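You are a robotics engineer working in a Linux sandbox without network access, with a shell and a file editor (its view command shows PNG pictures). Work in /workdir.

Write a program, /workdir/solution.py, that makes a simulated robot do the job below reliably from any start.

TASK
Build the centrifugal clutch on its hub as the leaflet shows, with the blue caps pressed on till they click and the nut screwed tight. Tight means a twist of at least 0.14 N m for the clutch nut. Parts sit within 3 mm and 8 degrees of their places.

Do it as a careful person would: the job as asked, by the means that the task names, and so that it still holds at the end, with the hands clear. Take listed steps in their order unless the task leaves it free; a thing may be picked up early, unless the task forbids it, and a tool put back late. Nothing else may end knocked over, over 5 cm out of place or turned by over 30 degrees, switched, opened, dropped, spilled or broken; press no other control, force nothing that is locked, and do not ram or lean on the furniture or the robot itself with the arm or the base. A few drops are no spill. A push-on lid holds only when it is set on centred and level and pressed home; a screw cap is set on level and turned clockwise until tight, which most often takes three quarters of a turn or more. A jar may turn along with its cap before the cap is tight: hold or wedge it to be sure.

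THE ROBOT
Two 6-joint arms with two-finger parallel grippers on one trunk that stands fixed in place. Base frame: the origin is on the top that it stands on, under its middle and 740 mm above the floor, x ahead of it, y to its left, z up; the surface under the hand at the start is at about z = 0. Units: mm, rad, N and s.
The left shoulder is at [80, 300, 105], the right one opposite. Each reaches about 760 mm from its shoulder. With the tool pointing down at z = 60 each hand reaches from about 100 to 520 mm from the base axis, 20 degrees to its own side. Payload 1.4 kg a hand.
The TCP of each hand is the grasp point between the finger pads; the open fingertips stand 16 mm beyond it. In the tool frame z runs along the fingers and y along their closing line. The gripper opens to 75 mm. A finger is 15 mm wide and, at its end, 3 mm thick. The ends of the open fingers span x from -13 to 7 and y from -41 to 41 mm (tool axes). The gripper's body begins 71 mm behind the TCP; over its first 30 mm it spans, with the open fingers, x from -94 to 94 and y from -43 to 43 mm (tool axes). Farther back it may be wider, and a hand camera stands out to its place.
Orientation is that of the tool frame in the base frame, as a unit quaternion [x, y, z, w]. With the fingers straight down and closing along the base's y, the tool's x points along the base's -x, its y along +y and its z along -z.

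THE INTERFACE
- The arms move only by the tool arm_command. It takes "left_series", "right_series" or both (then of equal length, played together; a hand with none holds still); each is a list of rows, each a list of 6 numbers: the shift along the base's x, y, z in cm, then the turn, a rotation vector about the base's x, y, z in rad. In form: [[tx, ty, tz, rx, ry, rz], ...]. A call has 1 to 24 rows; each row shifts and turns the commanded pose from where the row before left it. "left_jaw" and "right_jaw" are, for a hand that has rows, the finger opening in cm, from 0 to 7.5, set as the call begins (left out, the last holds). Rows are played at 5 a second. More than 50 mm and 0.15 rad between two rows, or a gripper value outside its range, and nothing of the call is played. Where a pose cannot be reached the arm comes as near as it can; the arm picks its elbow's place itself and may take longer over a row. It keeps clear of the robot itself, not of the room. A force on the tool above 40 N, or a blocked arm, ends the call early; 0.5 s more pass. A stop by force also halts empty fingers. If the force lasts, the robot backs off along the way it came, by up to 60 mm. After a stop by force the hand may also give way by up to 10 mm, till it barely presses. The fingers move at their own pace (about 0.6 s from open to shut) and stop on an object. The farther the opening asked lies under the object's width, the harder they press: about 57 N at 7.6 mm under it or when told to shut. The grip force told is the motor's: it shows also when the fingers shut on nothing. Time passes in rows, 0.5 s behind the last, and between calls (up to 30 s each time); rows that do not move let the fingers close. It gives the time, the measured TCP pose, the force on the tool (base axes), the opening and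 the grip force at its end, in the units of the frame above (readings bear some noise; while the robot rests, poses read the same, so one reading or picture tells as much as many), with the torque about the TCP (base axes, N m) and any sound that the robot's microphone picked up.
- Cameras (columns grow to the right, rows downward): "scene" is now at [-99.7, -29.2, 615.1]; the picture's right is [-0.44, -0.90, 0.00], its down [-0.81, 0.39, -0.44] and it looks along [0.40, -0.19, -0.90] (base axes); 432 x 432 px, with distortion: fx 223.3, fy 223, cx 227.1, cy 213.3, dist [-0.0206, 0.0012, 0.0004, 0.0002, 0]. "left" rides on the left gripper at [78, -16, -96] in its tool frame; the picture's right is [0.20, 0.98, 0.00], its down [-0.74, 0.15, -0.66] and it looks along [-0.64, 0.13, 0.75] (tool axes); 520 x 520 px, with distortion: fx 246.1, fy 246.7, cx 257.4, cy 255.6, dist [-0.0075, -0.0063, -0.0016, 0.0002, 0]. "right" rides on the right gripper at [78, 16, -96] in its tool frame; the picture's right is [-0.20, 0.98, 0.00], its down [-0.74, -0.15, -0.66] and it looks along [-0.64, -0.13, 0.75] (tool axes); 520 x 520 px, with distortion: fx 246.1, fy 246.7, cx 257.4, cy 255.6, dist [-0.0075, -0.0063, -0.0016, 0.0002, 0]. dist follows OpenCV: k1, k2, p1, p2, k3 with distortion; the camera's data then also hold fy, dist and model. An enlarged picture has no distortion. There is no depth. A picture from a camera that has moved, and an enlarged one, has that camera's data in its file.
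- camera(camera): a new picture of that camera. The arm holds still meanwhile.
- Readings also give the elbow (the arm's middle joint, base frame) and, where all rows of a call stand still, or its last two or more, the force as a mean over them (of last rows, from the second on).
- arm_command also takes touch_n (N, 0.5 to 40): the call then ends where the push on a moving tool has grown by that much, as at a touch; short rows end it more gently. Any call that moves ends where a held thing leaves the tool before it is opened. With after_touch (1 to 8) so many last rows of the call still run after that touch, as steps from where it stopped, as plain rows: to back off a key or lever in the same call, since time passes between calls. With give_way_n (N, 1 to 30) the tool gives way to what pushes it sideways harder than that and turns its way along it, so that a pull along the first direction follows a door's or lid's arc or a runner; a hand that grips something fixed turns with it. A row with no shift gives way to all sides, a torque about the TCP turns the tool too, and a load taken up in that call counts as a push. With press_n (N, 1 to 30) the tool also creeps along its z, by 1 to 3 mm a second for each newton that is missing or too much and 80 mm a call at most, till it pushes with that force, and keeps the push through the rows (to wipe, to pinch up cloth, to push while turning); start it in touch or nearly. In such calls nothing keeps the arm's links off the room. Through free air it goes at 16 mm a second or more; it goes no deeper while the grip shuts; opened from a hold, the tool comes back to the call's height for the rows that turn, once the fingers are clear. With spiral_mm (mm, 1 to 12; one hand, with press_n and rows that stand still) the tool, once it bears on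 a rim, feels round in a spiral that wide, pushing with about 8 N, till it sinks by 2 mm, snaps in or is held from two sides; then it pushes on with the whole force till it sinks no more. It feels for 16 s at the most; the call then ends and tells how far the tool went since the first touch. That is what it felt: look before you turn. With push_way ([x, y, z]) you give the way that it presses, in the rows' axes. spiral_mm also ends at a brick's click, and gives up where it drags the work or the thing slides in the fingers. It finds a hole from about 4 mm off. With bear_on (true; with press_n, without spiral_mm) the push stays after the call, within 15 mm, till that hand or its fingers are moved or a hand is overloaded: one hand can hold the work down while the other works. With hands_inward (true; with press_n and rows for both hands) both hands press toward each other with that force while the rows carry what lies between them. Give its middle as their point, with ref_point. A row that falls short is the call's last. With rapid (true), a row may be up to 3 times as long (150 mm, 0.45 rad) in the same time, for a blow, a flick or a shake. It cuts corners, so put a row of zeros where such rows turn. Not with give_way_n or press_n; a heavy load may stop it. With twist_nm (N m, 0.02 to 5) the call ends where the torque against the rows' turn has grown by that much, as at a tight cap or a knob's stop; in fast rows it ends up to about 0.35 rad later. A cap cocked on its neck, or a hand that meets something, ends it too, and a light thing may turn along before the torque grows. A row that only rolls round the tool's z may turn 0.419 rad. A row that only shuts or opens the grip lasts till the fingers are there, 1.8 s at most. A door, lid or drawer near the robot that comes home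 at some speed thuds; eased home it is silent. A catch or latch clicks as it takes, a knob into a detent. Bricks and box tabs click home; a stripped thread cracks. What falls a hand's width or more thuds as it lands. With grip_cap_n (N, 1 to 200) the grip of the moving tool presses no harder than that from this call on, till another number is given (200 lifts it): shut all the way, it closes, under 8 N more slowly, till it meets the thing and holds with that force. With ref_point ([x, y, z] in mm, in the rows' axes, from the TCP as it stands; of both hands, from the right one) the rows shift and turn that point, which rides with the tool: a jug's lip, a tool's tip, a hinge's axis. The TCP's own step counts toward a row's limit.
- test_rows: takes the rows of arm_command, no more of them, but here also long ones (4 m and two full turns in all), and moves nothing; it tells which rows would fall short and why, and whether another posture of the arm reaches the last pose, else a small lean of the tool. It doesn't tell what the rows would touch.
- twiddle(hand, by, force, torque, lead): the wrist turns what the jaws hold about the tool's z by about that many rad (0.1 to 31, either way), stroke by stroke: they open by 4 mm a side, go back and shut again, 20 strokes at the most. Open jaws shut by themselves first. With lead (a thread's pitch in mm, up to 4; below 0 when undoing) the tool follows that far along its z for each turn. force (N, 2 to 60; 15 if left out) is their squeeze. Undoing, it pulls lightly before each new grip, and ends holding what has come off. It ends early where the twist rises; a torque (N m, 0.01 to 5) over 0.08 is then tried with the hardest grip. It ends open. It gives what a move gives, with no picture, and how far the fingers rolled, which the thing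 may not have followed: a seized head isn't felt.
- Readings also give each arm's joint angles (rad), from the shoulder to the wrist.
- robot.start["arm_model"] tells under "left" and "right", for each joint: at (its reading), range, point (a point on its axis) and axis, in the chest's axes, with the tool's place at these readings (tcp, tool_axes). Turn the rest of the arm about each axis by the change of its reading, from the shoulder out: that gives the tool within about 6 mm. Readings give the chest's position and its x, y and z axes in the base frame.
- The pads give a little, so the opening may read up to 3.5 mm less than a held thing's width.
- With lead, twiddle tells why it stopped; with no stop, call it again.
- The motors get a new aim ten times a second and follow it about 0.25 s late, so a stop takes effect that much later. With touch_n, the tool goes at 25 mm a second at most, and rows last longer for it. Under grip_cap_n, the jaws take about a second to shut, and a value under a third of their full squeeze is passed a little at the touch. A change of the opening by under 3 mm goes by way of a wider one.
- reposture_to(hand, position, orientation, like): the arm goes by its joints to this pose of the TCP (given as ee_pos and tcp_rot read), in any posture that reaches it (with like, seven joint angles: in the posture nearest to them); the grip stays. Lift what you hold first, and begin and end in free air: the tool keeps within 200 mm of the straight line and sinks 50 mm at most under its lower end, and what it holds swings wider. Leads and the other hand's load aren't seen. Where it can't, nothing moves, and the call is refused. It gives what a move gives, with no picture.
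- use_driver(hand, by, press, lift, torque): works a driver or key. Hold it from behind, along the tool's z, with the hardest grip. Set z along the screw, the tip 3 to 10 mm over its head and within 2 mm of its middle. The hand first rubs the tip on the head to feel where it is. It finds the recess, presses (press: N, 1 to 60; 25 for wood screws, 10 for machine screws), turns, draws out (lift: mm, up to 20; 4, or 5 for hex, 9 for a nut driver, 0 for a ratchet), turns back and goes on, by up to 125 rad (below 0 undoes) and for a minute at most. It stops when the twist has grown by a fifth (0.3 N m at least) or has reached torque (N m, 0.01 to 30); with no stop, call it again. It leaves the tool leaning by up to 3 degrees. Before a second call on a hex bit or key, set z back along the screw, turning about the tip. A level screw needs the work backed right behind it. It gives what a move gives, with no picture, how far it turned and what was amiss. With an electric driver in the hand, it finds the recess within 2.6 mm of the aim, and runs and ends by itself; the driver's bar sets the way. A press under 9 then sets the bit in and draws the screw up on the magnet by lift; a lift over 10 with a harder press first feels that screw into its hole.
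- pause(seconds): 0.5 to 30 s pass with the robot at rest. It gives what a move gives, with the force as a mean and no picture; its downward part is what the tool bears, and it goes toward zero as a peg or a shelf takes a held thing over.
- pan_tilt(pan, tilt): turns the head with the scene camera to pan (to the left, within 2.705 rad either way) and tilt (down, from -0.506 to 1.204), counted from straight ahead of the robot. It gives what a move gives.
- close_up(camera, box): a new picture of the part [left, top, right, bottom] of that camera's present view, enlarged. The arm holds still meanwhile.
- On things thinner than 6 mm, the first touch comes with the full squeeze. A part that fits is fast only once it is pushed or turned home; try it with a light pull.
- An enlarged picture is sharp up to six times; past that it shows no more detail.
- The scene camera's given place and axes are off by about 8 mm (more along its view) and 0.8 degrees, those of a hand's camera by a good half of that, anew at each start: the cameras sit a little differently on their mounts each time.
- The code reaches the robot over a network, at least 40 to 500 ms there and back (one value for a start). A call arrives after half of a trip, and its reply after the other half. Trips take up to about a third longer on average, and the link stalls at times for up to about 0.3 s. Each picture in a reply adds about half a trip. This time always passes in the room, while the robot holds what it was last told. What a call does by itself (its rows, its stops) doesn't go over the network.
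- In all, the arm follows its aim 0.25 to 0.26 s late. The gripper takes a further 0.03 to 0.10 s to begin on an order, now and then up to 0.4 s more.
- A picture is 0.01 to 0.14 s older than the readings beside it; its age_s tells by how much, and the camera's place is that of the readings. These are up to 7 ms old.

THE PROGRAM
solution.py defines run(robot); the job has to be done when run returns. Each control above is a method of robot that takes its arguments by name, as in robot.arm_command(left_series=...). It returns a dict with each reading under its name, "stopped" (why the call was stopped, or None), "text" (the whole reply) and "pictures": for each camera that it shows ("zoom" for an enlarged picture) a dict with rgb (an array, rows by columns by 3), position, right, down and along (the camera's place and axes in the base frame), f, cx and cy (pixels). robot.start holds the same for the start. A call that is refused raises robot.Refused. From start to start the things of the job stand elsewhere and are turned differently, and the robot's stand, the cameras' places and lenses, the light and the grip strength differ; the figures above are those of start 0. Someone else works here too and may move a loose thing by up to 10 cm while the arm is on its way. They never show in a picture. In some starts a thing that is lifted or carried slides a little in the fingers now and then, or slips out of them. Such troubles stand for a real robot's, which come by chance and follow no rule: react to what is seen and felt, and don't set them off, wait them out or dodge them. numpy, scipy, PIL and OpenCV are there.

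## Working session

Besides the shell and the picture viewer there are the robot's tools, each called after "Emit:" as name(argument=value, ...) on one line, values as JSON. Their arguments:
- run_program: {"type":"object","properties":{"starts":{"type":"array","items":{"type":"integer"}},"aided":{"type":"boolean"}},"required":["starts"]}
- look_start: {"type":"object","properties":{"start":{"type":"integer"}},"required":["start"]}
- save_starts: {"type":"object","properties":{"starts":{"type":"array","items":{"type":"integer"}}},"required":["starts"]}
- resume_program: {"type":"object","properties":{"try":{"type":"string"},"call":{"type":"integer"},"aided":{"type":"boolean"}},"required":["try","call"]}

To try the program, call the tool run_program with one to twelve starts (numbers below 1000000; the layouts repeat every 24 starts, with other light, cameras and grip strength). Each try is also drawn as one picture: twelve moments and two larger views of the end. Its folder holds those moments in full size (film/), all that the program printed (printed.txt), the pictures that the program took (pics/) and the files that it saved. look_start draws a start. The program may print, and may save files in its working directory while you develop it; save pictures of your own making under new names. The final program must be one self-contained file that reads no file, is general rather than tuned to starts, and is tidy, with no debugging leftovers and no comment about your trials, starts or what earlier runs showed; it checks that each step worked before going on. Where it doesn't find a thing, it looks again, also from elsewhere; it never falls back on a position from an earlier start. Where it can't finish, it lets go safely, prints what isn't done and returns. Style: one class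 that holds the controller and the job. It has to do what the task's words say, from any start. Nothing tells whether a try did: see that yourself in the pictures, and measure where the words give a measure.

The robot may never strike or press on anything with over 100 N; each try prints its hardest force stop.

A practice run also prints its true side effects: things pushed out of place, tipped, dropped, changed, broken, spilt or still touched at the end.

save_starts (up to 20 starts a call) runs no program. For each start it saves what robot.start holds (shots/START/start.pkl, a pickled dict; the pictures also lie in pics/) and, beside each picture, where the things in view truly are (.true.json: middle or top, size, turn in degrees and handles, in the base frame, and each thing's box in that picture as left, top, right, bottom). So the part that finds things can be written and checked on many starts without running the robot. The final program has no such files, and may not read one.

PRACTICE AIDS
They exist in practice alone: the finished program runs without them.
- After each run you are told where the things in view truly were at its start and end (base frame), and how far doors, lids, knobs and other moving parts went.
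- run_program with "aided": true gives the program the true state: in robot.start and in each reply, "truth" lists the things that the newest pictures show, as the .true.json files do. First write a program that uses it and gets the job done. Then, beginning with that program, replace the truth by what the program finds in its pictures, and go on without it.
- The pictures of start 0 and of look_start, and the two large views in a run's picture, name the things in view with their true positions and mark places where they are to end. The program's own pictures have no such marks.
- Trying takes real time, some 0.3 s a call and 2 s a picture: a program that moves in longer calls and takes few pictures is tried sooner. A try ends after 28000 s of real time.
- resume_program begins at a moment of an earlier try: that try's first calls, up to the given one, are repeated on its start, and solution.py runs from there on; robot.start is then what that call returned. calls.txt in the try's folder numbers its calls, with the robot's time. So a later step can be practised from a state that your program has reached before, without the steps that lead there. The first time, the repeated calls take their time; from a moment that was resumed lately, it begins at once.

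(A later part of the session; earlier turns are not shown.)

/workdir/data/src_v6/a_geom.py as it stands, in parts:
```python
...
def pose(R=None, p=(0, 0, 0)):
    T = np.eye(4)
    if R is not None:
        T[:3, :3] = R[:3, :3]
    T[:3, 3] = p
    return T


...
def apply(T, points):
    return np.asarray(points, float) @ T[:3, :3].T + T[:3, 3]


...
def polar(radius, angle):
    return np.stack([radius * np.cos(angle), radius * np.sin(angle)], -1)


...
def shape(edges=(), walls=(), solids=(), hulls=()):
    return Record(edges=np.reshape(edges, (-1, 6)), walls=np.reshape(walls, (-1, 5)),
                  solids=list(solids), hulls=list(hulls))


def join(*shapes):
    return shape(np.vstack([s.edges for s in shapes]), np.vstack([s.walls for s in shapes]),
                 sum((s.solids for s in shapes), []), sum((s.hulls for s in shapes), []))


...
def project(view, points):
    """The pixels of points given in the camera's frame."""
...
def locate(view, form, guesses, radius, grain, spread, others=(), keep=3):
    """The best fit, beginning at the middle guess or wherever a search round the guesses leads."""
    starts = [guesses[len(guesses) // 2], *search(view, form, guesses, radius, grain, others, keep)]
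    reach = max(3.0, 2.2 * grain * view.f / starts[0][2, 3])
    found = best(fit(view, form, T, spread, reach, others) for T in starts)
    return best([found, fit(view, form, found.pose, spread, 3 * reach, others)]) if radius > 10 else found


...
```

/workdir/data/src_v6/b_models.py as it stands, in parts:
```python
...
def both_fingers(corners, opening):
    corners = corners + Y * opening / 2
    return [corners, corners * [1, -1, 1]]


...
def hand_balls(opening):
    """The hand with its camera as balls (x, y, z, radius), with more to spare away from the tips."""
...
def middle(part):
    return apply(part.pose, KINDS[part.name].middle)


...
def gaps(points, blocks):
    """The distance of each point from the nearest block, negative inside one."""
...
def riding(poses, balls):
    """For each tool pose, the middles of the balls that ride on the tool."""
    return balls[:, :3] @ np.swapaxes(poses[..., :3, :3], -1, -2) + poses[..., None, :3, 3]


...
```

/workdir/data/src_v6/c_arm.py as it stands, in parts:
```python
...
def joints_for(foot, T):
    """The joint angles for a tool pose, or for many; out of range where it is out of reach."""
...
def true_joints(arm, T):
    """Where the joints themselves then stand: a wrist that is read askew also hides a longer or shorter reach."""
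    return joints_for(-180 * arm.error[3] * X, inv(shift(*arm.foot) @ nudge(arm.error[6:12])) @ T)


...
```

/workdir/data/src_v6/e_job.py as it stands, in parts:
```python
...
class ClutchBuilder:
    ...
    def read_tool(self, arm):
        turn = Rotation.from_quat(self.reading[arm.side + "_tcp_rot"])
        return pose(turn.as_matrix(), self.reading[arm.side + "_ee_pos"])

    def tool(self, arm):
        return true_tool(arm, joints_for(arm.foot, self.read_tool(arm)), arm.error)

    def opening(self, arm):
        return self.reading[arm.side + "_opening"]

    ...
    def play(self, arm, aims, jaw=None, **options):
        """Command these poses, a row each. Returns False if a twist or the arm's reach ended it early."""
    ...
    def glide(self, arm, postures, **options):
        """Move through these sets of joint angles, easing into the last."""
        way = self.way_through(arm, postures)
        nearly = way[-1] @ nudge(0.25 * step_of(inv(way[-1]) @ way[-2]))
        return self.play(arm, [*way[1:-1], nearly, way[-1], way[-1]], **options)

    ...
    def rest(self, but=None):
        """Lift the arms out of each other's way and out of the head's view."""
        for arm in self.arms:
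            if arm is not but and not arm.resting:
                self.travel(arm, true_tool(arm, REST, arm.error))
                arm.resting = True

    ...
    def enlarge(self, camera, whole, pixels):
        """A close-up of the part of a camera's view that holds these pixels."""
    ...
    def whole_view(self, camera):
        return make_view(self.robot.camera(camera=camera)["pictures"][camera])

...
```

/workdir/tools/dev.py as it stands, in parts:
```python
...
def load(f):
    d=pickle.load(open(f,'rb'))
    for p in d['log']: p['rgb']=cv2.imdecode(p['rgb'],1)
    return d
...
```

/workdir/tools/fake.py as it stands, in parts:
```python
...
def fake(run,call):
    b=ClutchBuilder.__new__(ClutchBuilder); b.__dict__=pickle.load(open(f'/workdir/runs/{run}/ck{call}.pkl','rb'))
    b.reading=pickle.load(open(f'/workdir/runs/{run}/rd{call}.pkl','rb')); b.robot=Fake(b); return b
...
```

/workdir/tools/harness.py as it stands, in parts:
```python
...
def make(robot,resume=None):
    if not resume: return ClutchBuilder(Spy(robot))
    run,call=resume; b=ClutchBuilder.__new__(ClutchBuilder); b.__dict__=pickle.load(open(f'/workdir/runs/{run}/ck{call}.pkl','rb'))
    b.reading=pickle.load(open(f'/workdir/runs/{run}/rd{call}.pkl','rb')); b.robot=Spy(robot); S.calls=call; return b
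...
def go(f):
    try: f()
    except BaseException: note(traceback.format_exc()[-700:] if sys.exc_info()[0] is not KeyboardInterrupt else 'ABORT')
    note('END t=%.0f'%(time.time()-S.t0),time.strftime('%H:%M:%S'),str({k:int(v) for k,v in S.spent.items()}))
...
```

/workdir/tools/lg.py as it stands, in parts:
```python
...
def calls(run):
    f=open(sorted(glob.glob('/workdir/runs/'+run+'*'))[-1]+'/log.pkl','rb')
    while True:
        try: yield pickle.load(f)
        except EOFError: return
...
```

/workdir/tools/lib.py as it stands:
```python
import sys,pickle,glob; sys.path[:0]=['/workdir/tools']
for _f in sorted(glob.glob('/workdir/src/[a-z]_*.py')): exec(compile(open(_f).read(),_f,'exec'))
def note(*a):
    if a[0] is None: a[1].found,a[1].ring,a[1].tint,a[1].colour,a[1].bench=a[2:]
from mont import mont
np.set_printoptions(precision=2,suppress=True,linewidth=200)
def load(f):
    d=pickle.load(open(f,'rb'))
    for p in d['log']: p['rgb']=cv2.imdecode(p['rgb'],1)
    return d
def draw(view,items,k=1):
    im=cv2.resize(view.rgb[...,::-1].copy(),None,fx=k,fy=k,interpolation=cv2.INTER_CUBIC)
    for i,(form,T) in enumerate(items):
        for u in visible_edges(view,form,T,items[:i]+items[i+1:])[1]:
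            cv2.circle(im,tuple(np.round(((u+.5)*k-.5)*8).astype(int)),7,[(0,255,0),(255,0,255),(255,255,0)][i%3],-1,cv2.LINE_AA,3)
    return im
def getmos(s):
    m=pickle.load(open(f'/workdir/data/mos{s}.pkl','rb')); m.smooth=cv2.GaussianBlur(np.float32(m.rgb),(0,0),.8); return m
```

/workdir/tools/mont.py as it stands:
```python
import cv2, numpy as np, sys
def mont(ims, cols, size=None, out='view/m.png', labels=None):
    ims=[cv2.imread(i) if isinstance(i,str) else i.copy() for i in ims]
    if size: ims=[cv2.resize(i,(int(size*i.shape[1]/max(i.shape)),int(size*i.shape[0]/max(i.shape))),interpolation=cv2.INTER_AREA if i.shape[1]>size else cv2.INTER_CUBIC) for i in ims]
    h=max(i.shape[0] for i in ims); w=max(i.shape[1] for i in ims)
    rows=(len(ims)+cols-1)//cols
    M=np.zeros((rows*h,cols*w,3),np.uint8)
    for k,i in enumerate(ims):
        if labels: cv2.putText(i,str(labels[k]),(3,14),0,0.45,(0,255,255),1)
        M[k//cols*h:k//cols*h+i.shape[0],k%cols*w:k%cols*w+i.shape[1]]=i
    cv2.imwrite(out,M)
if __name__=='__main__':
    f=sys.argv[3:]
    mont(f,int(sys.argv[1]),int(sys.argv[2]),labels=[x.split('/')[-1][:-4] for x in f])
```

View /workdir/view/m.png

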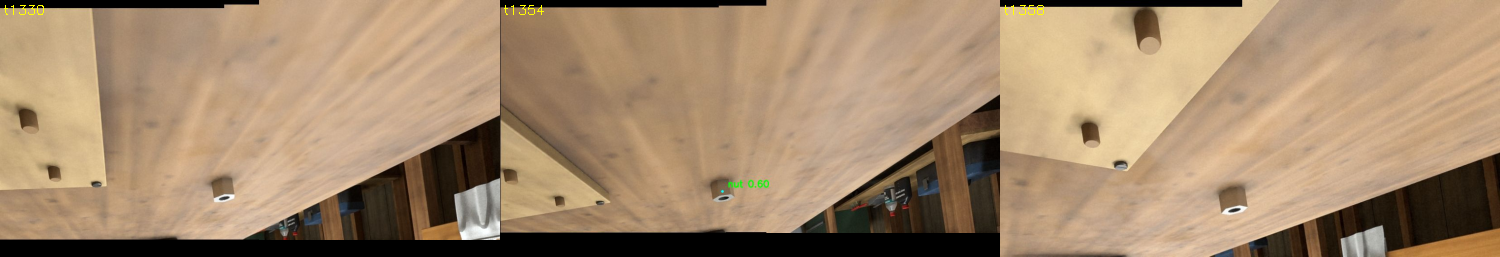

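```bash
cd /workdir && g(){ echo "== $1"; awk -v a=$2 -v b=$3 '$1>=a && $1<=b' runs/048_start$1/trace.txt | cut -c1-170; }; g 132 232 246; g 142 259 276; g 134 635 646; g 122 458 470; g 139 168 178; g 127 530 543; g 142 545 557; cat tools/lg.py
```

```text
== 132
232 sight 2.5 0.88 0.96 [0.3 0.2 0.3 -0.2 0.5 -0.4]
232 INSPECT shoe [-0.4 0.1 0.0] 0.54
232 CK t=431 clock 346.10
232 PLAN shoe 3.85 3.85
233 lag [1.2 -1.1 -6.6 0.6 -0.7 0.3]
234 sight 5.1 0.90 0.94 [1.3 -2.1 -0.6 -0.8 -0.2 0.1]
236 TEXT test_rows every row is in reach
237 sight 1.5 0.83 0.94 [0.4 -0.1 -0.1 0.0 -0.0 -0.1]
240 pick shoe [-0.4 0.6 0.8 -0.4 -0.0 -0.4]
241 grip 33.80 44.70
245 lag [-0.0 1.8 5.2 -0.6 0.5 -0.2]
245 TROUBLE the shoe is not between the fingers
== 142
259 sight 2.5 0.87 0.84 [0.9 0.3 -0.5 -0.5 -0.1 0.1]
259 INSPECT shoe [-0.9 -0.1 -0.6] 0.50
259 CK t=396 clock 292.00
259 PLAN shoe inf 9.71
260 TEXT test_rows every row is in reach
262 lag [0.3 0.7 -4.1 -0.1 -0.2 -0.1]
263 sight 5.2 0.88 0.82 [1.1 -2.3 1.4 -0.7 0.3 -0.2]
265 TEXT test_rows every row is in reach
266 sight 1.6 0.81 0.89 [-0.2 0.4 0.5 -0.5 0.4 -0.3]
270 pick shoe [3.0 0.6 -0.4 -0.2 2.4 -0.1]
271 grip 33.90 53.70
275 lag [0.3 0.0 3.2 0.4 0.3 -0.0]
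275 TROUBLE the shoe is not between the fingers
== 134
635 TEXT test_rows every row is in reach
636 lag [-1.1 -0.8 0.5 0.3 -0.1 0.4]
637 sight 5.1 0.89 1.00 [-0.6 -0.1 0.7 -0.1 0.4 0.0]
638 ends 0.90 0.64
640 TEXT test_rows every row is in reach
641 sight 1.4 0.89 1.00 [0.1 0.2 0.2 0.1 0.1 -0.0]
645 pick cap [-0.5 -0.6 -4.7 0.9 -1.2 0.4]
645 TROUBLE the fingers do not get round the cap
== 122
459 lag [-0.8 -0.0 2.2 0.0 0.3 0.1]
461 lag [-0.1 -0.4 -3.4 0.4 -0.2 -0.0]
462 sight 5.2 0.91 1.00 [0.3 -0.3 1.8 0.1 0.4 -0.0]
463 ends 0.91 0.65
465 sight 1.6 0.83 1.00 [0.5 -0.4 -0.5 -0.2 -0.1 0.0]
469 pick cap [1.2 1.3 -6.9 0.2 1.1 0.1]
469 TROUBLE the fingers do not get round the cap
== 139
168 close damper 0.41 90 ->
168 SURVEY 12 damper 0.79Th washer 0.66 ~washer 0.51
168 PLAN damper inf 6.34
170 lag [1.1 -1.2 -3.8 0.1 -0.4 0.3]
171 sight 5.3 0.48 0.75 [2.9 -16.3 -0.2 -2.5 0.3 0.1]
173 sight 2.0 0.52 0.86 [-2.8 1.5 0.6 -3.0 0.3 -0.2]
177 pick damper [3.4 -0.3 -12.1 -0.5 2.7 -0.7]
177 TROUBLE the fingers do not get round the damper
== 127
531 load 0.93 0.64 [-0.5 -0.0 3.0 0.2 0.6 0.0]
532 lag [2.4 -2.4 2.2 0.1 1.1 -0.1]
533 sight 1.4 0.81 0.35 [-1.1 -0.6 -0.4 -0.2 0.2 -0.1]
535 load 0.96 0.64 [-0.0 0.0 -0.0 0.0 -0.0 0.0]
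536 sight 0.5 0.81 0.33 [0.2 0.0 0.1 0.0 -0.1 -0.1]
538 load 0.97 0.64 [0.0 0.0 0.0 -0.0 0.0 -0.0]
539 sight 0.4 0.82 0.32 [-0.2 -0.1 -0.4 -0.0 -0.1 0.0]
541 load 0.97 0.64 [-0.0 -0.0 -0.0 0.0 -0.0 0.0]
542 sight 0.4 0.82 0.33 [-0.1 -0.2 -0.2 -0.0 -0.0 -0.0]
542 TROUBLE the left arm cannot hold the bearing level over its seat
543 lag [-2.0 -1.7 -2.2 0.0 -0.4 0.0]
== 142
546 lag [0.4 -0.6 3.3 -0.3 -0.3 -0.9]
547 sight 1.3 0.74 0.24 [-0.4 -0.3 0.0 -0.4 0.4 -0.0]
549 load 0.83 0.78 [0.4 -0.1 0.6 -0.5 -0.2 -0.0]
550 sight 0.5 0.77 0.24 [0.2 1.1 0.3 -0.2 0.1 0.1]
552 load 0.82 0.78 [0.0 -0.0 0.1 0.0 -0.1 0.0]
553 sight 0.4 0.79 0.24 [-0.0 -0.1 0.2 -0.1 0.0 -0.1]
555 load 0.81 0.78 [-0.0 -0.0 -0.0 -0.0 0.0 -0.0]
556 sight 0.4 0.80 0.24 [-0.0 0.0 0.2 -0.2 0.1 -0.0]
556 TROUBLE the right arm cannot hold the washer level over its seat
"""lg.py run first last : readings of the logged calls"""
import sys,pickle,glob; sys.path.insert(0,'/workdir/tools')
from lib import *
np.set_printoptions(precision=2,suppress=True,linewidth=200)
def calls(run):
    f=open(sorted(glob.glob('/workdir/runs/'+run+'*'))[-1]+'/log.pkl','rb')
    while True:
        try: yield pickle.load(f)
        except EOFError: return
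if __name__=='__main__':
  for c,kw,r in calls(sys.argv[1]):
    if int(sys.argv[2])<=c<=int(sys.argv[3]):
        s='left' if 'left_series' in kw else 'right'; rows=np.array(kw[s+'_series'])
        print(c,s[0],len(rows),(rows.sum(0)[:3]*10).round(1),kw.get(s+'_jaw',''),'->',r[s+'_ee_pos'],np.delete(r[s+'_joint angles'],2),r[s+'_ft_force'],r[s+'_torque'],r[s+'_opening'])
```

```bash
cd /workdir && python3 tools/lg.py 048_start132 238 243; python3 tools/lg.py 048_start142 267 273; python3 tools/lg.py 048_start134 639 646; python3 tools/lg.py 048_start122 464 470; python3 tools/lg.py 048_start127 532 541;  python3 tools/lg.py 048_start142 546 555; python3 tools/mont.py 4 380 runs/048_start132/t0237.jpg runs/048_start142/t0266.jpg runs/048_start134/t0641.jpg runs/048_start122/t0462.jpg runs/048_start122/t0465.jpg runs/048_start139/t0167.jpg runs/048_start139/t0171.jpg runs/048_start139/t0173.jpg
```

```text
238 l 3 [ -0.6  -0.4 -13.7]  -> [111.3, 5.3, 21.7] [1.1  0.41 1.87 1.02 1.22 0.81] [0.5, 0.0, 1.2] [0.04, 0.0, -0.04] 40.3
239 l 1 [-0.2 -0.7  0.8]  -> [111.3, 5.2, 21.5] [1.1  0.41 1.87 1.02 1.22 0.81] [-0.1, 1.9, 0.3] [-0.01, -0.01, -0.02] 40.3
240 l 1 [-0.1 -0.6  0.9]  -> [111.2, 5.1, 21.8] [1.1  0.41 1.87 1.02 1.22 0.81] [-1.1, 1.6, 0.9] [-0.04, -0.05, -0.02] 40.3
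241 l 1 [0. 0. 0.] 0.0 -> [111.2, 5.0, 21.8] [1.1  0.41 1.86 1.02 1.22 0.81] [-0.3, 2.1, 0.2] [-0.01, -0.07, 0.01] 33.8
242 l 3 [ 0.3  1.3 -1.8]  -> [111.5, 5.1, 21.7] [1.1  0.41 1.86 1.02 1.22 0.81] [0.6, 0.4, 1.2] [-0.01, -0.12, 0.01] 33.8
243 l 1 [-0.   0.5 -1.1]  -> [110.9, 5.0, 21.6] [1.11 0.41 1.86 1.02 1.22 0.81] [1.5, -1.0, 1.3] [-0.06, -0.09, 0.02] 33.8
267 r 3 [  0.2  -0.3 -13.5]  -> [158.6, -280.4, 23.9] [-0.01  0.06  2.38  1.15  1.49  0.17] [0.1, 1.3, 2.2] [-0.01, 0.05, -0.02] 40.6
268 r 1 [ 1.6 -0.4 -1.6]  -> [158.2, -279.6, 23.4] [-0.01  0.07  2.38  1.15  1.49  0.17] [-0.5, 1.4, 2.2] [0.01, -0.01, 0.01] 40.6
269 r 1 [ 2.  -1.1 -1.2]  -> [158.1, -279.7, 23.3] [-0.02  0.07  2.37  1.15  1.48  0.17] [-1.1, 0.4, 3.4] [-0.01, -0.14, 0.02] 40.6
270 r 1 [ 2.2 -1.  -1.2]  -> [158.1, -279.9, 23.5] [-0.02  0.09  2.37  1.16  1.48  0.16] [-2.7, 2.9, 2.6] [-0.01, -0.13, 0.03] 40.6
271 r 1 [0. 0. 0.] 0.0 -> [158.3, -280.1, 24.4] [-0.02  0.09  2.36  1.16  1.48  0.16] [-0.3, 0.3, 4.9] [0.08, -0.33, -0.05] 33.9
272 r 3 [-5.8  2.5  4. ]  -> [158.2, -280.3, 25.9] [-0.02  0.07  2.37  1.16  1.49  0.17] [1.4, -0.6, 5.4] [0.0, -0.16, -0.05] 32.5
273 r 1 [-2.2  0.5  4. ]  -> [158.3, -280.3, 26.7] [-0.02  0.06  2.37  1.17  1.49  0.18] [1.0, -0.9, 4.4] [-0.01, -0.4, -0.03] 31.8
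639 l 3 [ -1.3   1.2 -21.9] 2.42 -> [141.7, 389.3, 29.6] [-0.46 -0.34  2.52  1.06  1.65 -0.79] [0.2, -0.2, 0.2] [-0.03, 0.02, 0.01] 24.0
642 l 3 [  0.    0.2 -11.4]  -> [142.1, 389.0, 24.9] [-0.46 -0.33  2.54  1.04  1.65 -0.79] [-3.7, 1.4, 11.3] [-0.7, -1.15, -0.05] 24.0
643 l 1 [-0.8 -0.  -4. ]  -> [141.9, 389.0, 24.5] [-0.46 -0.33  2.54  1.03  1.65 -0.79] [-3.3, 0.5, 14.2] [-0.91, -1.43, -0.02] 24.0
644 l 1 [-0.8  0.1 -4. ]  -> [141.7, 388.7, 23.6] [-0.46 -0.33  2.54  1.03  1.64 -0.79] [-2.1, 3.8, 18.3] [-1.15, -1.8, 0.0] 24.0
645 l 1 [-0.7  0.5 -4. ]  -> [141.9, 388.3, 22.0] [-0.47 -0.32  2.54  1.03  1.63 -0.81] [-4.6, 4.0, 22.7] [-1.37, -2.2, -0.05] 24.0
646 l 1 [ 3.3 -1.4 16.6]  -> [141.8, 387.5, 23.6] [-0.47 -0.33  2.54  1.03  1.62 -0.81] [-4.3, -0.1, 2.9] [-0.17, -0.33, -0.02] 24.0
464 r 3 [  0.8  -0.3 -24.6] 2.42 -> [335.1, 108.1, 38.1] [ 1.1   0.77  1.14  1.14  1.69 -1.84] [-3.6, -7.7, -0.5] [0.07, 0.02, -0.02] 24.0
466 r 3 [  0.4  -0.1 -12.1]  -> [335.7, 107.6, 34.4] [ 1.1   0.77  1.15  1.13  1.7  -1.83] [2.5, 3.9, 5.0] [-0.13, 0.16, -0.05] 24.0
467 r 1 [-0.2  1.1 -4. ]  -> [334.4, 108.5, 33.8] [ 1.11  0.78  1.15  1.13  1.7  -1.83] [1.4, 2.7, 7.5] [-0.16, 0.15, 0.0] 24.2
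468 r 1 [ 0.8  0.4 -4. ]  -> [335.9, 107.7, 33.8] [ 1.1   0.78  1.15  1.13  1.7  -1.83] [0.6, 2.8, 8.0] [-0.14, 0.16, 0.0] 24.2
469 r 1 [ 0.8  0.3 -4. ]  -> [335.7, 107.6, 33.9] [ 1.11  0.77  1.16  1.11  1.71 -1.83] [0.2, 4.8, 7.2] [-0.21, 0.16, -0.02] 24.2
470 r 1 [-2.  -2.8 19.1]  -> [335.7, 106.6, 34.7] [ 1.11  0.77  1.16  1.12  1.71 -1.83] [-2.6, -7.0, -0.4] [0.07, -0.06, -0.02] 24.0
532 l 23 [-128.8 -202.9  105.1]  -> [316.5, -79.6, 155.5] [ 0.98  0.65  0.83  1.48  1.32 -1.47] [3.7, -3.6, 1.3] [0.03, -0.01, -0.01] 21.4
534 l 5 [-0.8 -3.2 -8.9]  -> [314.2, -83.6, 146.2] [ 0.98  0.68  0.81  1.5   1.29 -1.47] [1.8, -3.2, 0.4] [0.03, 0.05, 0.01] 21.4
537 l 5 [0.  0.  0.1]  -> [315.0, -84.4, 146.2] [ 0.98  0.69  0.8   1.5   1.29 -1.47] [-0.2, 0.4, -0.3] [-0.02, 0.03, 0.0] 21.4
540 l 5 [-0.1 -0.2 -0.2]  -> [314.7, -84.5, 146.0] [ 0.98  0.69  0.8   1.5   1.29 -1.47] [0.2, -0.3, 0.0] [0.02, 0.05, 0.0] 21.4
546 r 15 [ 31.2 -19.7 -23.6]  -> [275.3, -117.5, 125.1] [ 0.58 -0.04  1.86  1.33  1.6   2.05] [-1.0, 0.9, 0.5] [-0.02, 0.05, 0.04] 26.2
548 r 5 [ 0.7  0.2 -8.6]  -> [276.6, -119.4, 118.3] [ 0.57 -0.04  1.89  1.3   1.6   2.05] [0.5, 0.6, 0.2] [-0.05, 0.0, 0.0] 26.2
551 r 5 [ 0.1  0.8 -0.2]  -> [276.6, -118.6, 117.3] [ 0.57 -0.04  1.89  1.3   1.59  2.05] [-0.7, -0.6, 0.0] [-0.03, -0.02, -0.01] 26.2
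554 r 5 [-0.1 -0.1  0. ]  -> [276.6, -118.6, 117.3] [ 0.57 -0.04  1.89  1.3   1.59  2.05] [-0.9, 0.5, 0.7] [0.0, 0.0, 0.02] 26.2
```

View /workdir/view/m.png

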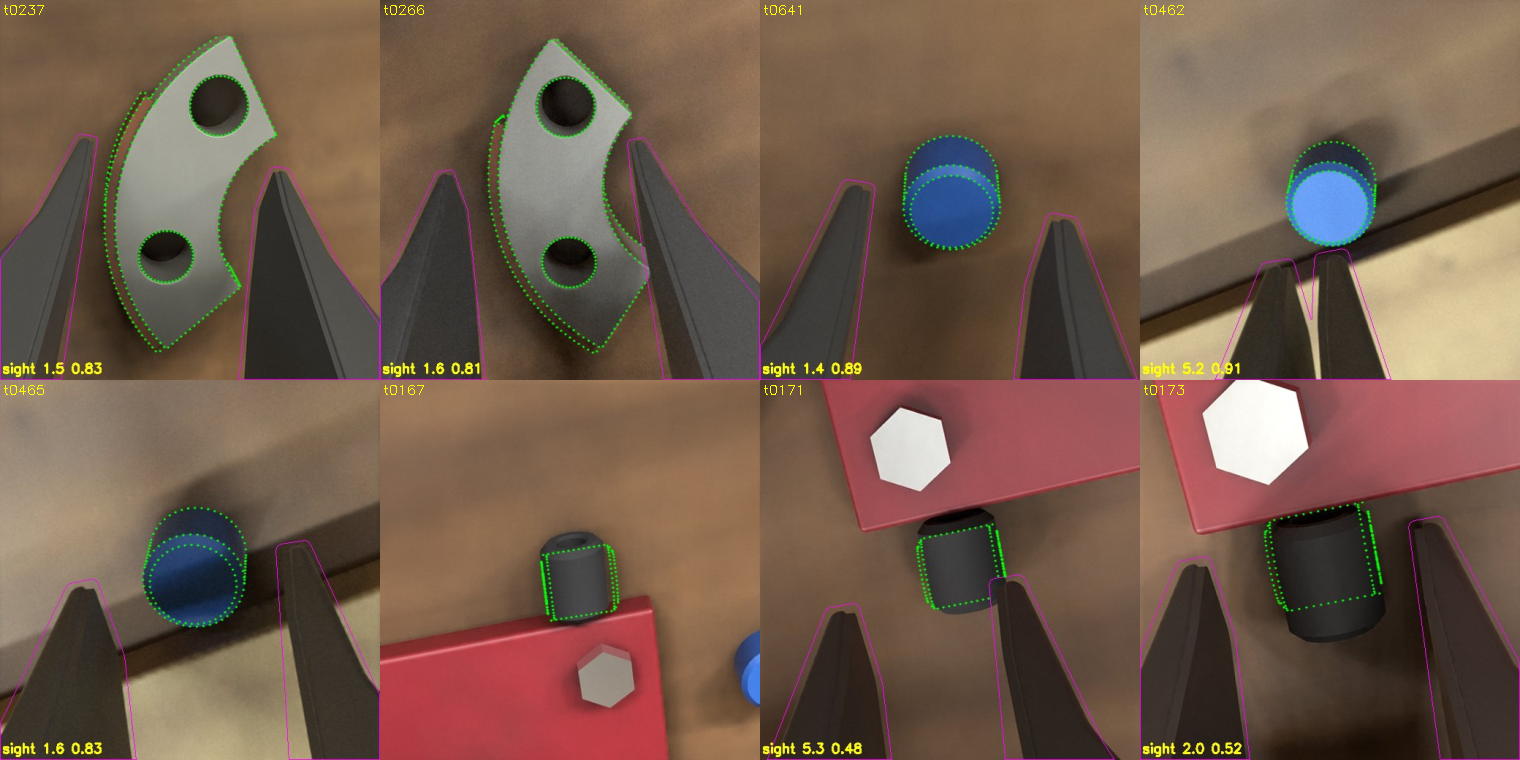

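```bash
cd /workdir && ls runs/048_start134/ck* | tr '\n' ' '; cat > /tmp/c.py <<'E'
import sys,time,glob; sys.path.insert(0,'/workdir/tools')
from fake import *
from lg import calls
def at(run,call):
    ck=max(k for k in (int(f.split('/ck')[1][:-4]) for f in glob.glob(f'runs/{run}/ck*')) if k<=call); b=fake(run,ck)
    for c,kw,r in calls(run):
        if c==call: b.reading=r; a=b.arms[0 if 'left_series' in kw else 1]
    return b,a
if __name__=='__main__':
  for run,call in (('048_start134',642),('048_start122',466),('048_start142',270),('048_start127',540),('048_start142',554)):
    b,a=at(run,call); T=b.tool(a); print(run,call,'hub',b.hub[:3,3],a.error[:9]/UNITS[:9]); print(T[:3]); print('shaft top in tool',apply(inv(T)@b.hub,SHAFT_TOP*Z))
    print([(p.name,middle(p).round()) for p in b.loose]); balls=hand_balls(b.opening(a))
    for nm,bl in (('fix',b.fixtures),('floors',b.floors[1:])):
        g=gaps(riding(T,balls),bl)-balls[:,3]; print(nm,g.min(),balls[g.argmin()])
    print(joints_for(a.foot,b.read_tool(a)),true_joints(a,T))
E
python3 /tmp/c.py
```

```text
runs/048_start134/ck102.pkl runs/048_start134/ck12.pkl runs/048_start134/ck125.pkl runs/048_start134/ck153.pkl runs/048_start134/ck385.pkl runs/048_start134/ck407.pkl runs/048_start134/ck447.pkl runs/048_start134/ck495.pkl runs/048_start134/ck537.pkl runs/048_start134/ck54.pkl runs/048_start134/ck566.pkl runs/048_start134/ck634.pkl runs/048_start134/ck706.pkl runs/048_start134/ck729.pkl runs/048_start134/ck75.pkl runs/048_start134/ck753.pkl runs/048_start134/ck781.pkl runs/048_start134/ck815.pkl 048_start134 642 hub [255.55 322.42   0.  ] [-0.24  0.65 -0.29  0.07 -1.38  0.73 -5.96  0.   -0.6 ]
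[[ -0.93   0.35  -0.13 135.25]
 [  0.34   0.94   0.05 393.3 ]
 [  0.14   0.    -0.99  27.45]]
shaft top in tool [-125.63  -24.94  -94.52]
[('nut', array([375., 398.,   8.])), ('cap', array([134., 394.,   5.])), ('bearing', array([445., 206.,  24.])), ('washer', array([262., 520.,  10.])), ('drum', array([368.,  23.,  24.]))]
fix 11.089752825122204 [-90.  -46.  -62.    3.8]
floors 20.188268502627523 [-22.11  17.54  -3.59   1.01]
[ 0.45 -0.33  2.54  1.04 -0.08  0.79] [ 0.45 -0.32  2.53  1.04 -0.11  0.8 ]
048_start122 466 hub [259.67 -80.29   0.  ] [ 0.45  0.95  0.27  2.24 -0.89 -0.97 12.49 -3.6  -0.32]
[[  0.98  -0.17   0.14 339.91]
 [ -0.17  -0.98  -0.03  97.67]
 [  0.14   0.    -0.99  28.07]]
shaft top in tool [-37.21 189.31 -81.48]
[('nut', array([273., 134.,  16.])), ('bearing', array([427.,   0.,  24.])), ('cap', array([341.,  99.,   5.])), ('drum', array([ 365., -445.,   24.])), ('washer', array([225.,  92.,  15.]))]
fix 19.1717715484805 [-13.18  17.82  -3.59   0.87]
floors 2.455487829344444 [-6.9  14.84 15.75  0.48]
[ 1.11  0.77  1.15  1.13  0.13 -1.83] [ 1.1   0.81  1.12  1.18  0.12 -1.87]
048_start142 270 hub [ 309.41 -117.65    0.  ] [ 0.84  0.81  0.01 -0.5  -0.69  0.38 -0.14  6.21 -0.16]
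[[  -0.87    0.2    -0.44  158.76]
 [   0.17    0.98    0.11 -270.15]
 [   0.45    0.02   -0.89   25.18]]
shaft top in tool [ -70.16  180.95 -120.35]
[('shoe', array([ 166., -269.,    8.])), ('bearing', array([307.,  92.,  33.])), ('cap', array([393., -18.,   5.])), ('nut', array([149., -30.,   8.])), ('drum', array([ 451., -431.,   24.])), ('cap', array([ 181., -133.,    5.])), ('cap', array([195., 267.,   5.])), ('washer', array([299.,  44.,  11.])), ('plate', array([ 294., -553.,    5.]))]
fix 1.7870745029983368 [  85.    0. -104.   36.]
floors 49.44140603370782 [-26.27  37.21 -50.     2.39]
[-0.02  0.09  2.37  1.16 -0.09  0.16] [-0.01  0.09  2.37  1.16 -0.11  0.16]
048_start127 540 hub [331.35 -74.56   0.  ] [ 0.09  0.83 -0.18 -0.11 -0.09 -3.5  18.71  9.11 -1.03]
[[  0.72   0.68  -0.13 333.04]
 [  0.63  -0.73  -0.27 -73.28]
 [ -0.28   0.11  -0.95 143.19]]
shaft top in tool [ 9.04 -4.66 38.01]
[('bearing', array([472., 127.,  24.])), ('washer', array([365., 114.,  10.])), ('drum', array([ 548., -394.,   24.])), ('nut', array([ 86., 174.,   8.]))]
fix 21.482557040251972 [  4.72 -13.54  15.75   0.44]
floors 116.88255704025198 [  4.72 -13.54  15.75   0.44]
[-0.98  0.69  0.8   1.5   0.28  1.47] [-0.97  0.7   0.8   1.49  0.28  1.41]
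048_start142 554 hub [ 309.41 -117.65    0.  ] [ 0.91  0.91 -0.02 -0.46 -0.6   0.44 -0.3   6.27 -0.19]
[[  -0.1     0.99    0.01  273.43]
 [   0.99    0.1    -0.01 -103.58]
 [  -0.01    0.01   -1.    119.  ]]
shaft top in tool [-17.38  34.25  15.65]
[('nut', array([149., -30.,   8.])), ('washer', array([299.,  44.,  11.]))]
fix 11.812403515122593 [-13.92  17.19   6.83   0.7 ]
floors 94.5395092027151 [  4.72 -15.94  15.75   0.51]
[ 0.57 -0.03  1.89  1.3   0.02  2.05] [ 0.6  -0.02  1.89  1.29  0.    2.07]
```

```bash
cd /workdir && cat > /tmp/d.py <<'E'
import sys; sys.path.insert(0,'/tmp')
from c import *
b,a=at('048_start134',642); T=b.tool(a)
for k in range(3): print(apply(inv(T)@b.hub,np.r_[polar(PIN_CIRCLE,120*k*DEG),68]))
print([(p.name,p.seat) for p in b.fitted][-3:])
for c,kw,r in calls('048_start134'):
    if c in (642,645): 
        F=T[:3,:3].T@r['left_ft_force']; M=T[:3,:3].T@r['left_torque']*1000; p=np.cross(F,M)/(F@F); print(F,M,[p+F*(z-p[2])/F[2] for z in (-50,-95)])
E
python3 /tmp/d.py; ls runs/048_start134/film
```

```text
[-146.79    8.97  -61.16]
[-93.29 -27.74 -53.82]
[-151.53  -56.15  -61.88]
[('plate', 0), ('cap', 2), ('cap', 0)]
[  5.46   0.05 -10.65] [  251.13 -1320.95    83.78] [array([-98.37, -21.86, -50.  ]), array([-75.3 , -21.65, -95.  ])]
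[  8.74   2.19 -21.71] [  515.35 -2537.65   118.99] [array([-96.1 , -21.35, -50.  ]), array([-77.97, -16.81, -95.  ])]
00_0s.png
01_58s.png
02_103s.png
03_155s.png
04_230s.png
05_400s.png
06_595s.png
07_773s.png
08_919s.png
09_1049s.png
10_1294s.png
11_1383s.png
```

View /workdir/runs/048_start134/film.png

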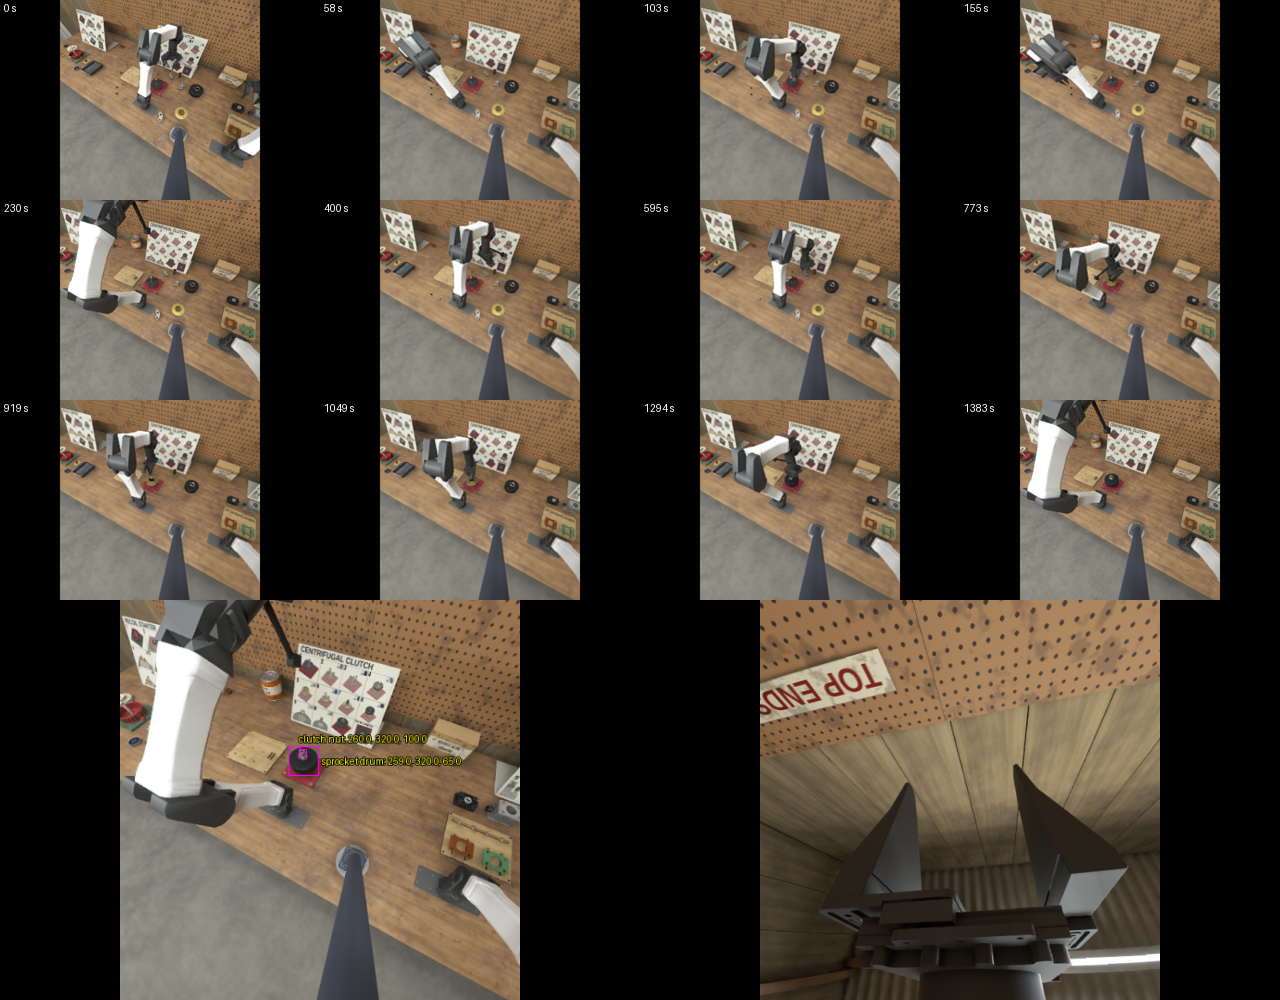

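```bash
cd /workdir && cat > solution.py <<'E'
import sys; sys.path.insert(0,'/workdir/tools')
from harness import *
def run(robot):
    b=make(robot); a=b.arms[1]; out=[]
    def f():
        b.rest(); robot.pan_tilt(pan=0,tilt=0.8)
        for J in ([0.75,-0.2,2.5,-1.2,0,2.0],[0.75,-0.2,2.5,-1.2,0,0.45],[0.75,-0.2,2.5,-1.2,0,-1.15],[0.75,-0.2,2.5,-1.2,0,-2.0]):
          for jaw in (75,12):
            b.glide(a,[np.array(J)],jaw=jaw); b.play(a,[a.aim]*4)
            w=b.whole_view('scene'); T=b.tool(a)
            v=b.enlarge('scene',w,project(w,apply(inv(w.pose)@T,[[-20,0,-60]]))+[[-55],[55]])
            out.append((Record(**{**v.__dict__,'smooth':None}),T,b.opening(a)))
        pickle.dump(out,open('side.pkl','wb'))
    go(f)
E
```

```text
(no output)
```

Emit:
resume_program(try="048_start121", call=1)

```text
start 121: the program crashed; ended at 0 s after 0 calls; force stops 0; side effects: none; picture: runs/049_start121/film.png
truly, at the start (base frame, mm): bronze pivot bush middle [129.0, 84.0, 8.0], turned 95.0 degrees; rubber damper middle [490.0, 273.0, 7.0], turned -43.0 degrees; clutch shoe middle [446.0, 13.0, 8.0], turned -15.0 degrees; bronze pivot bush middle [202.0, 101.0, 8.0], turned -151.0 degrees; rubber damper middle [346.0, 141.0, 15.0], turned -12.0 degrees; clutch shoe middle [462.0, -85.0, 8.0], turned 162.0 degrees; bronze pivot bush middle [89.0, 133.0, 8.0], turned 68.0 degrees; rubber damper middle [437.0, 255.0, 7.0], turned -130.0 degrees; clutch shoe middle [129.0, 13.0, 8.0], turned -135.0 degrees; side plate middle [234.0, -325.0, 6.0], turned -159.0 degrees; needle bearing middle [292.0, -126.0, 24.0], turned 54.0 degrees; sprocket drum middle [411.0, -319.0, 24.0], turned -8.0 degrees; thrust washer middle [354.0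, 241.0, 11.0], turned -88.0 degrees; blue retaining cap middle [438.0, 174.0, 5.0], turned 81.0 degrees; blue retaining cap middle [496.0, 235.0, 5.0], turned -71.0 degrees; clutch nut middle [273.0, -52.0, 8.0], turned 117.0 degrees
truly, at the end (base frame, mm): bronze pivot bush middle [129.0, 84.0, 8.0], turned 95.0 degrees; rubber damper middle [490.0, 273.0, 7.0], turned -43.0 degrees; clutch shoe middle [446.0, 13.0, 8.0], turned -15.0 degrees; bronze pivot bush middle [202.0, 101.0, 8.0], turned -151.0 degrees; rubber damper middle [346.0, 141.0, 15.0], turned -12.0 degrees; clutch shoe middle [462.0, -85.0, 8.0], turned 162.0 degrees; bronze pivot bush middle [89.0, 133.0, 8.0], turned 68.0 degrees; rubber damper middle [437.0, 255.0, 7.0], turned -130.0 degrees; clutch shoe middle [129.0, 13.0, 8.0], turned -135.0 degrees; side plate middle [234.0, -325.0, 6.0], turned -159.0 degrees; needle bearing middle [292.0, -126.0, 24.0], turned 54.0 degrees; sprocket drum middle [411.0, -319.0, 24.0], turned -8.0 degrees; thrust washer middle [354.0, 241.0, 11.0], turned -88.0 degrees; blue retaining cap middle [438.0, 174.0, 5.0], turned 81.0 degrees; blue retaining cap middle [496.0, 235.0, 5.0], turned -71.0 degrees; clutch nut middle [273.0, -52.0, 8.0], turned 117.0 degrees
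Traceback (most recent call last):
  File "solution.py", line 4, in run
    b=make(robot); a=b.arms[1]; out=[]
  File "/workdir/tools/harness.py", line 61, in make
    if not resume: return ClutchBuilder(Spy(robot))
                          ~~~~~~~~~~~~~^^^^^^^^^^^^
  File "/workdir/src/e_job.py", line 17, in __init__
    self.arms = [self.new_arm(side) for side in ARM_FEET]
                 ~~~~~~~~~~~~^^^^^^
  File "/workdir/src/e_job.py", line 29, in new_arm
    play=0.0, view=make_view(self.robot.start["pictures"][side]), part=None, grasp=None,
                             ~~~~~~~~~~~~~~~~~~~~~~~~~~~~^^^^^^
KeyError: 'left'
```

```bash
cd /workdir && sed -i "s/b=make(robot);/b=make(robot,('048_start134',12));/" solution.py
```

```text
(no output)
```

Emit:
resume_program(try="048_start134", call=12)

```text
start 134: the program ran to its end; ended at 58 s after 33 calls; force stops 0; side effects: none; picture: runs/050_start134/film.png
truly, at the start (base frame, mm): clutch shoe middle [414.0, 273.0, 8.0], turned 75.0 degrees; clutch shoe middle [47.0, 158.0, 8.0], turned -113.0 degrees; bronze pivot bush middle [368.0, 584.0, 8.0], turned 142.0 degrees; clutch shoe middle [357.0, 138.0, 8.0], turned 29.0 degrees; side plate middle [150.0, 45.0, 6.0], turned 101.0 degrees; needle bearing middle [449.0, 204.0, 24.0], turned -51.0 degrees; sprocket drum middle [373.0, 22.0, 24.0], turned 87.0 degrees; clutch nut middle [379.0, 395.0, 8.0], turned -108.0 degrees; cylinder head middle [395.0, -305.0, 12.0], turned -90.0 degrees; thick head washer middle [295.0, -293.0, 19.0], turned -90.0 degrees; thick head washer middle [295.0, -341.0, 19.0], turned -90.0 degrees; finned cylinder middle [395.0, -422.0, 28.0], turned -90.0 degrees; thick head washer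 middle [295.0, -389.0, 19.0], turned -90.0 degrees; clutch leaflet middle [579.0, 320.0, 133.0], turned -90.0 degrees; copper head gasket middle [208.0, -310.0, 18.0], turned -90.0 degrees; gasket set carton middle [625.0, -180.0, 55.0], turned -94.0 degrees
truly, at the end (base frame, mm): bronze pivot bush middle [323.0, 716.0, 8.0], turned 116.0 degrees; rubber damper middle [215.0, 689.0, 7.0], turned 50.0 degrees; clutch shoe middle [414.0, 273.0, 8.0], turned 75.0 degrees; bronze pivot bush middle [119.0, 581.0, 8.0], turned -80.0 degrees; rubber damper middle [75.0, 604.0, 7.0], turned -168.0 degrees; clutch shoe middle [47.0, 158.0, 8.0], turned -113.0 degrees; bronze pivot bush middle [368.0, 584.0, 8.0], turned 142.0 degrees; clutch shoe middle [357.0, 138.0, 8.0], turned 29.0 degrees; side plate middle [150.0, 45.0, 6.0], turned 101.0 degrees; needle bearing middle [449.0, 204.0, 24.0], turned -51.0 degrees; sprocket drum middle [373.0, 22.0, 24.0], turned 87.0 degrees; thrust washer middle [267.0, 517.0, 11.0], turned -68.0 degrees; clutch nut middle [379.0, 395.0, 8.0], turned -108.0 degrees; gasket set carton middle [625.0, -180.0, 55.0], turned -94.0 degrees
```

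```bash
cd /workdir && cat runs/050_start134/trace.txt | cut -c1-200 | tail -5; cat > /tmp/e.py <<'E'
import sys; sys.path.insert(0,'/workdir/tools')
from fake import *
b=fake('048_start134',447); a=b.arms[1]; print(a.knows_hub,a.error[:9]/UNITS[:9]); b0=fake('048_start134',12)
out=pickle.load(open('runs/050_start134/side.pkl','rb')); fs=[]
for i,(v,T,op) in enumerate(out):
    im=v.rgb[...,::-1].copy(); v.smooth=cv2.GaussianBlur(np.float32(v.rgb),(0,0),.8)
    C=inv(v.pose)@T
    f=locate(v,shape(hulls=both_fingers(FINGER_TIP,op)),[C],25,0.8,[5,5,5,.02,.02,.02]); print(f.score); 
    if op>50: D=f.pose@inv(C)
    C=D@C
    for h in [*both_fingers(FINGER_TIP,op),*both_fingers(FINGER_ROOT,op),PALM]:
        cv2.polylines(im,[cv2.convexHull(np.int32(project(v,apply(C,h))))],True,(0,255,0),1)
    cv2.imwrite(f'/tmp/s{i}.png',np.uint8(255*(im/255)**.7)); fs.append(f'/tmp/s{i}.png')
import os; os.system('python3 tools/mont.py 4 400 '+' '.join(fs[::2]+fs[1::2]))
E
python3 /tmp/e.py
```

```text
44 END t=35 02:12:41 {'arm_command': 14, 'camera': 6, 'close_up': 4}
False [0.   0.65 0.2  0.   0.   0.   0.   0.   0.  ]
0.8220928171250121
0.7417077491564533
0.8037273152221431
0.6871716916510603
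0.8656740928390956
0.7700864174892484
0.7601537587709316
0.607035488182785
```

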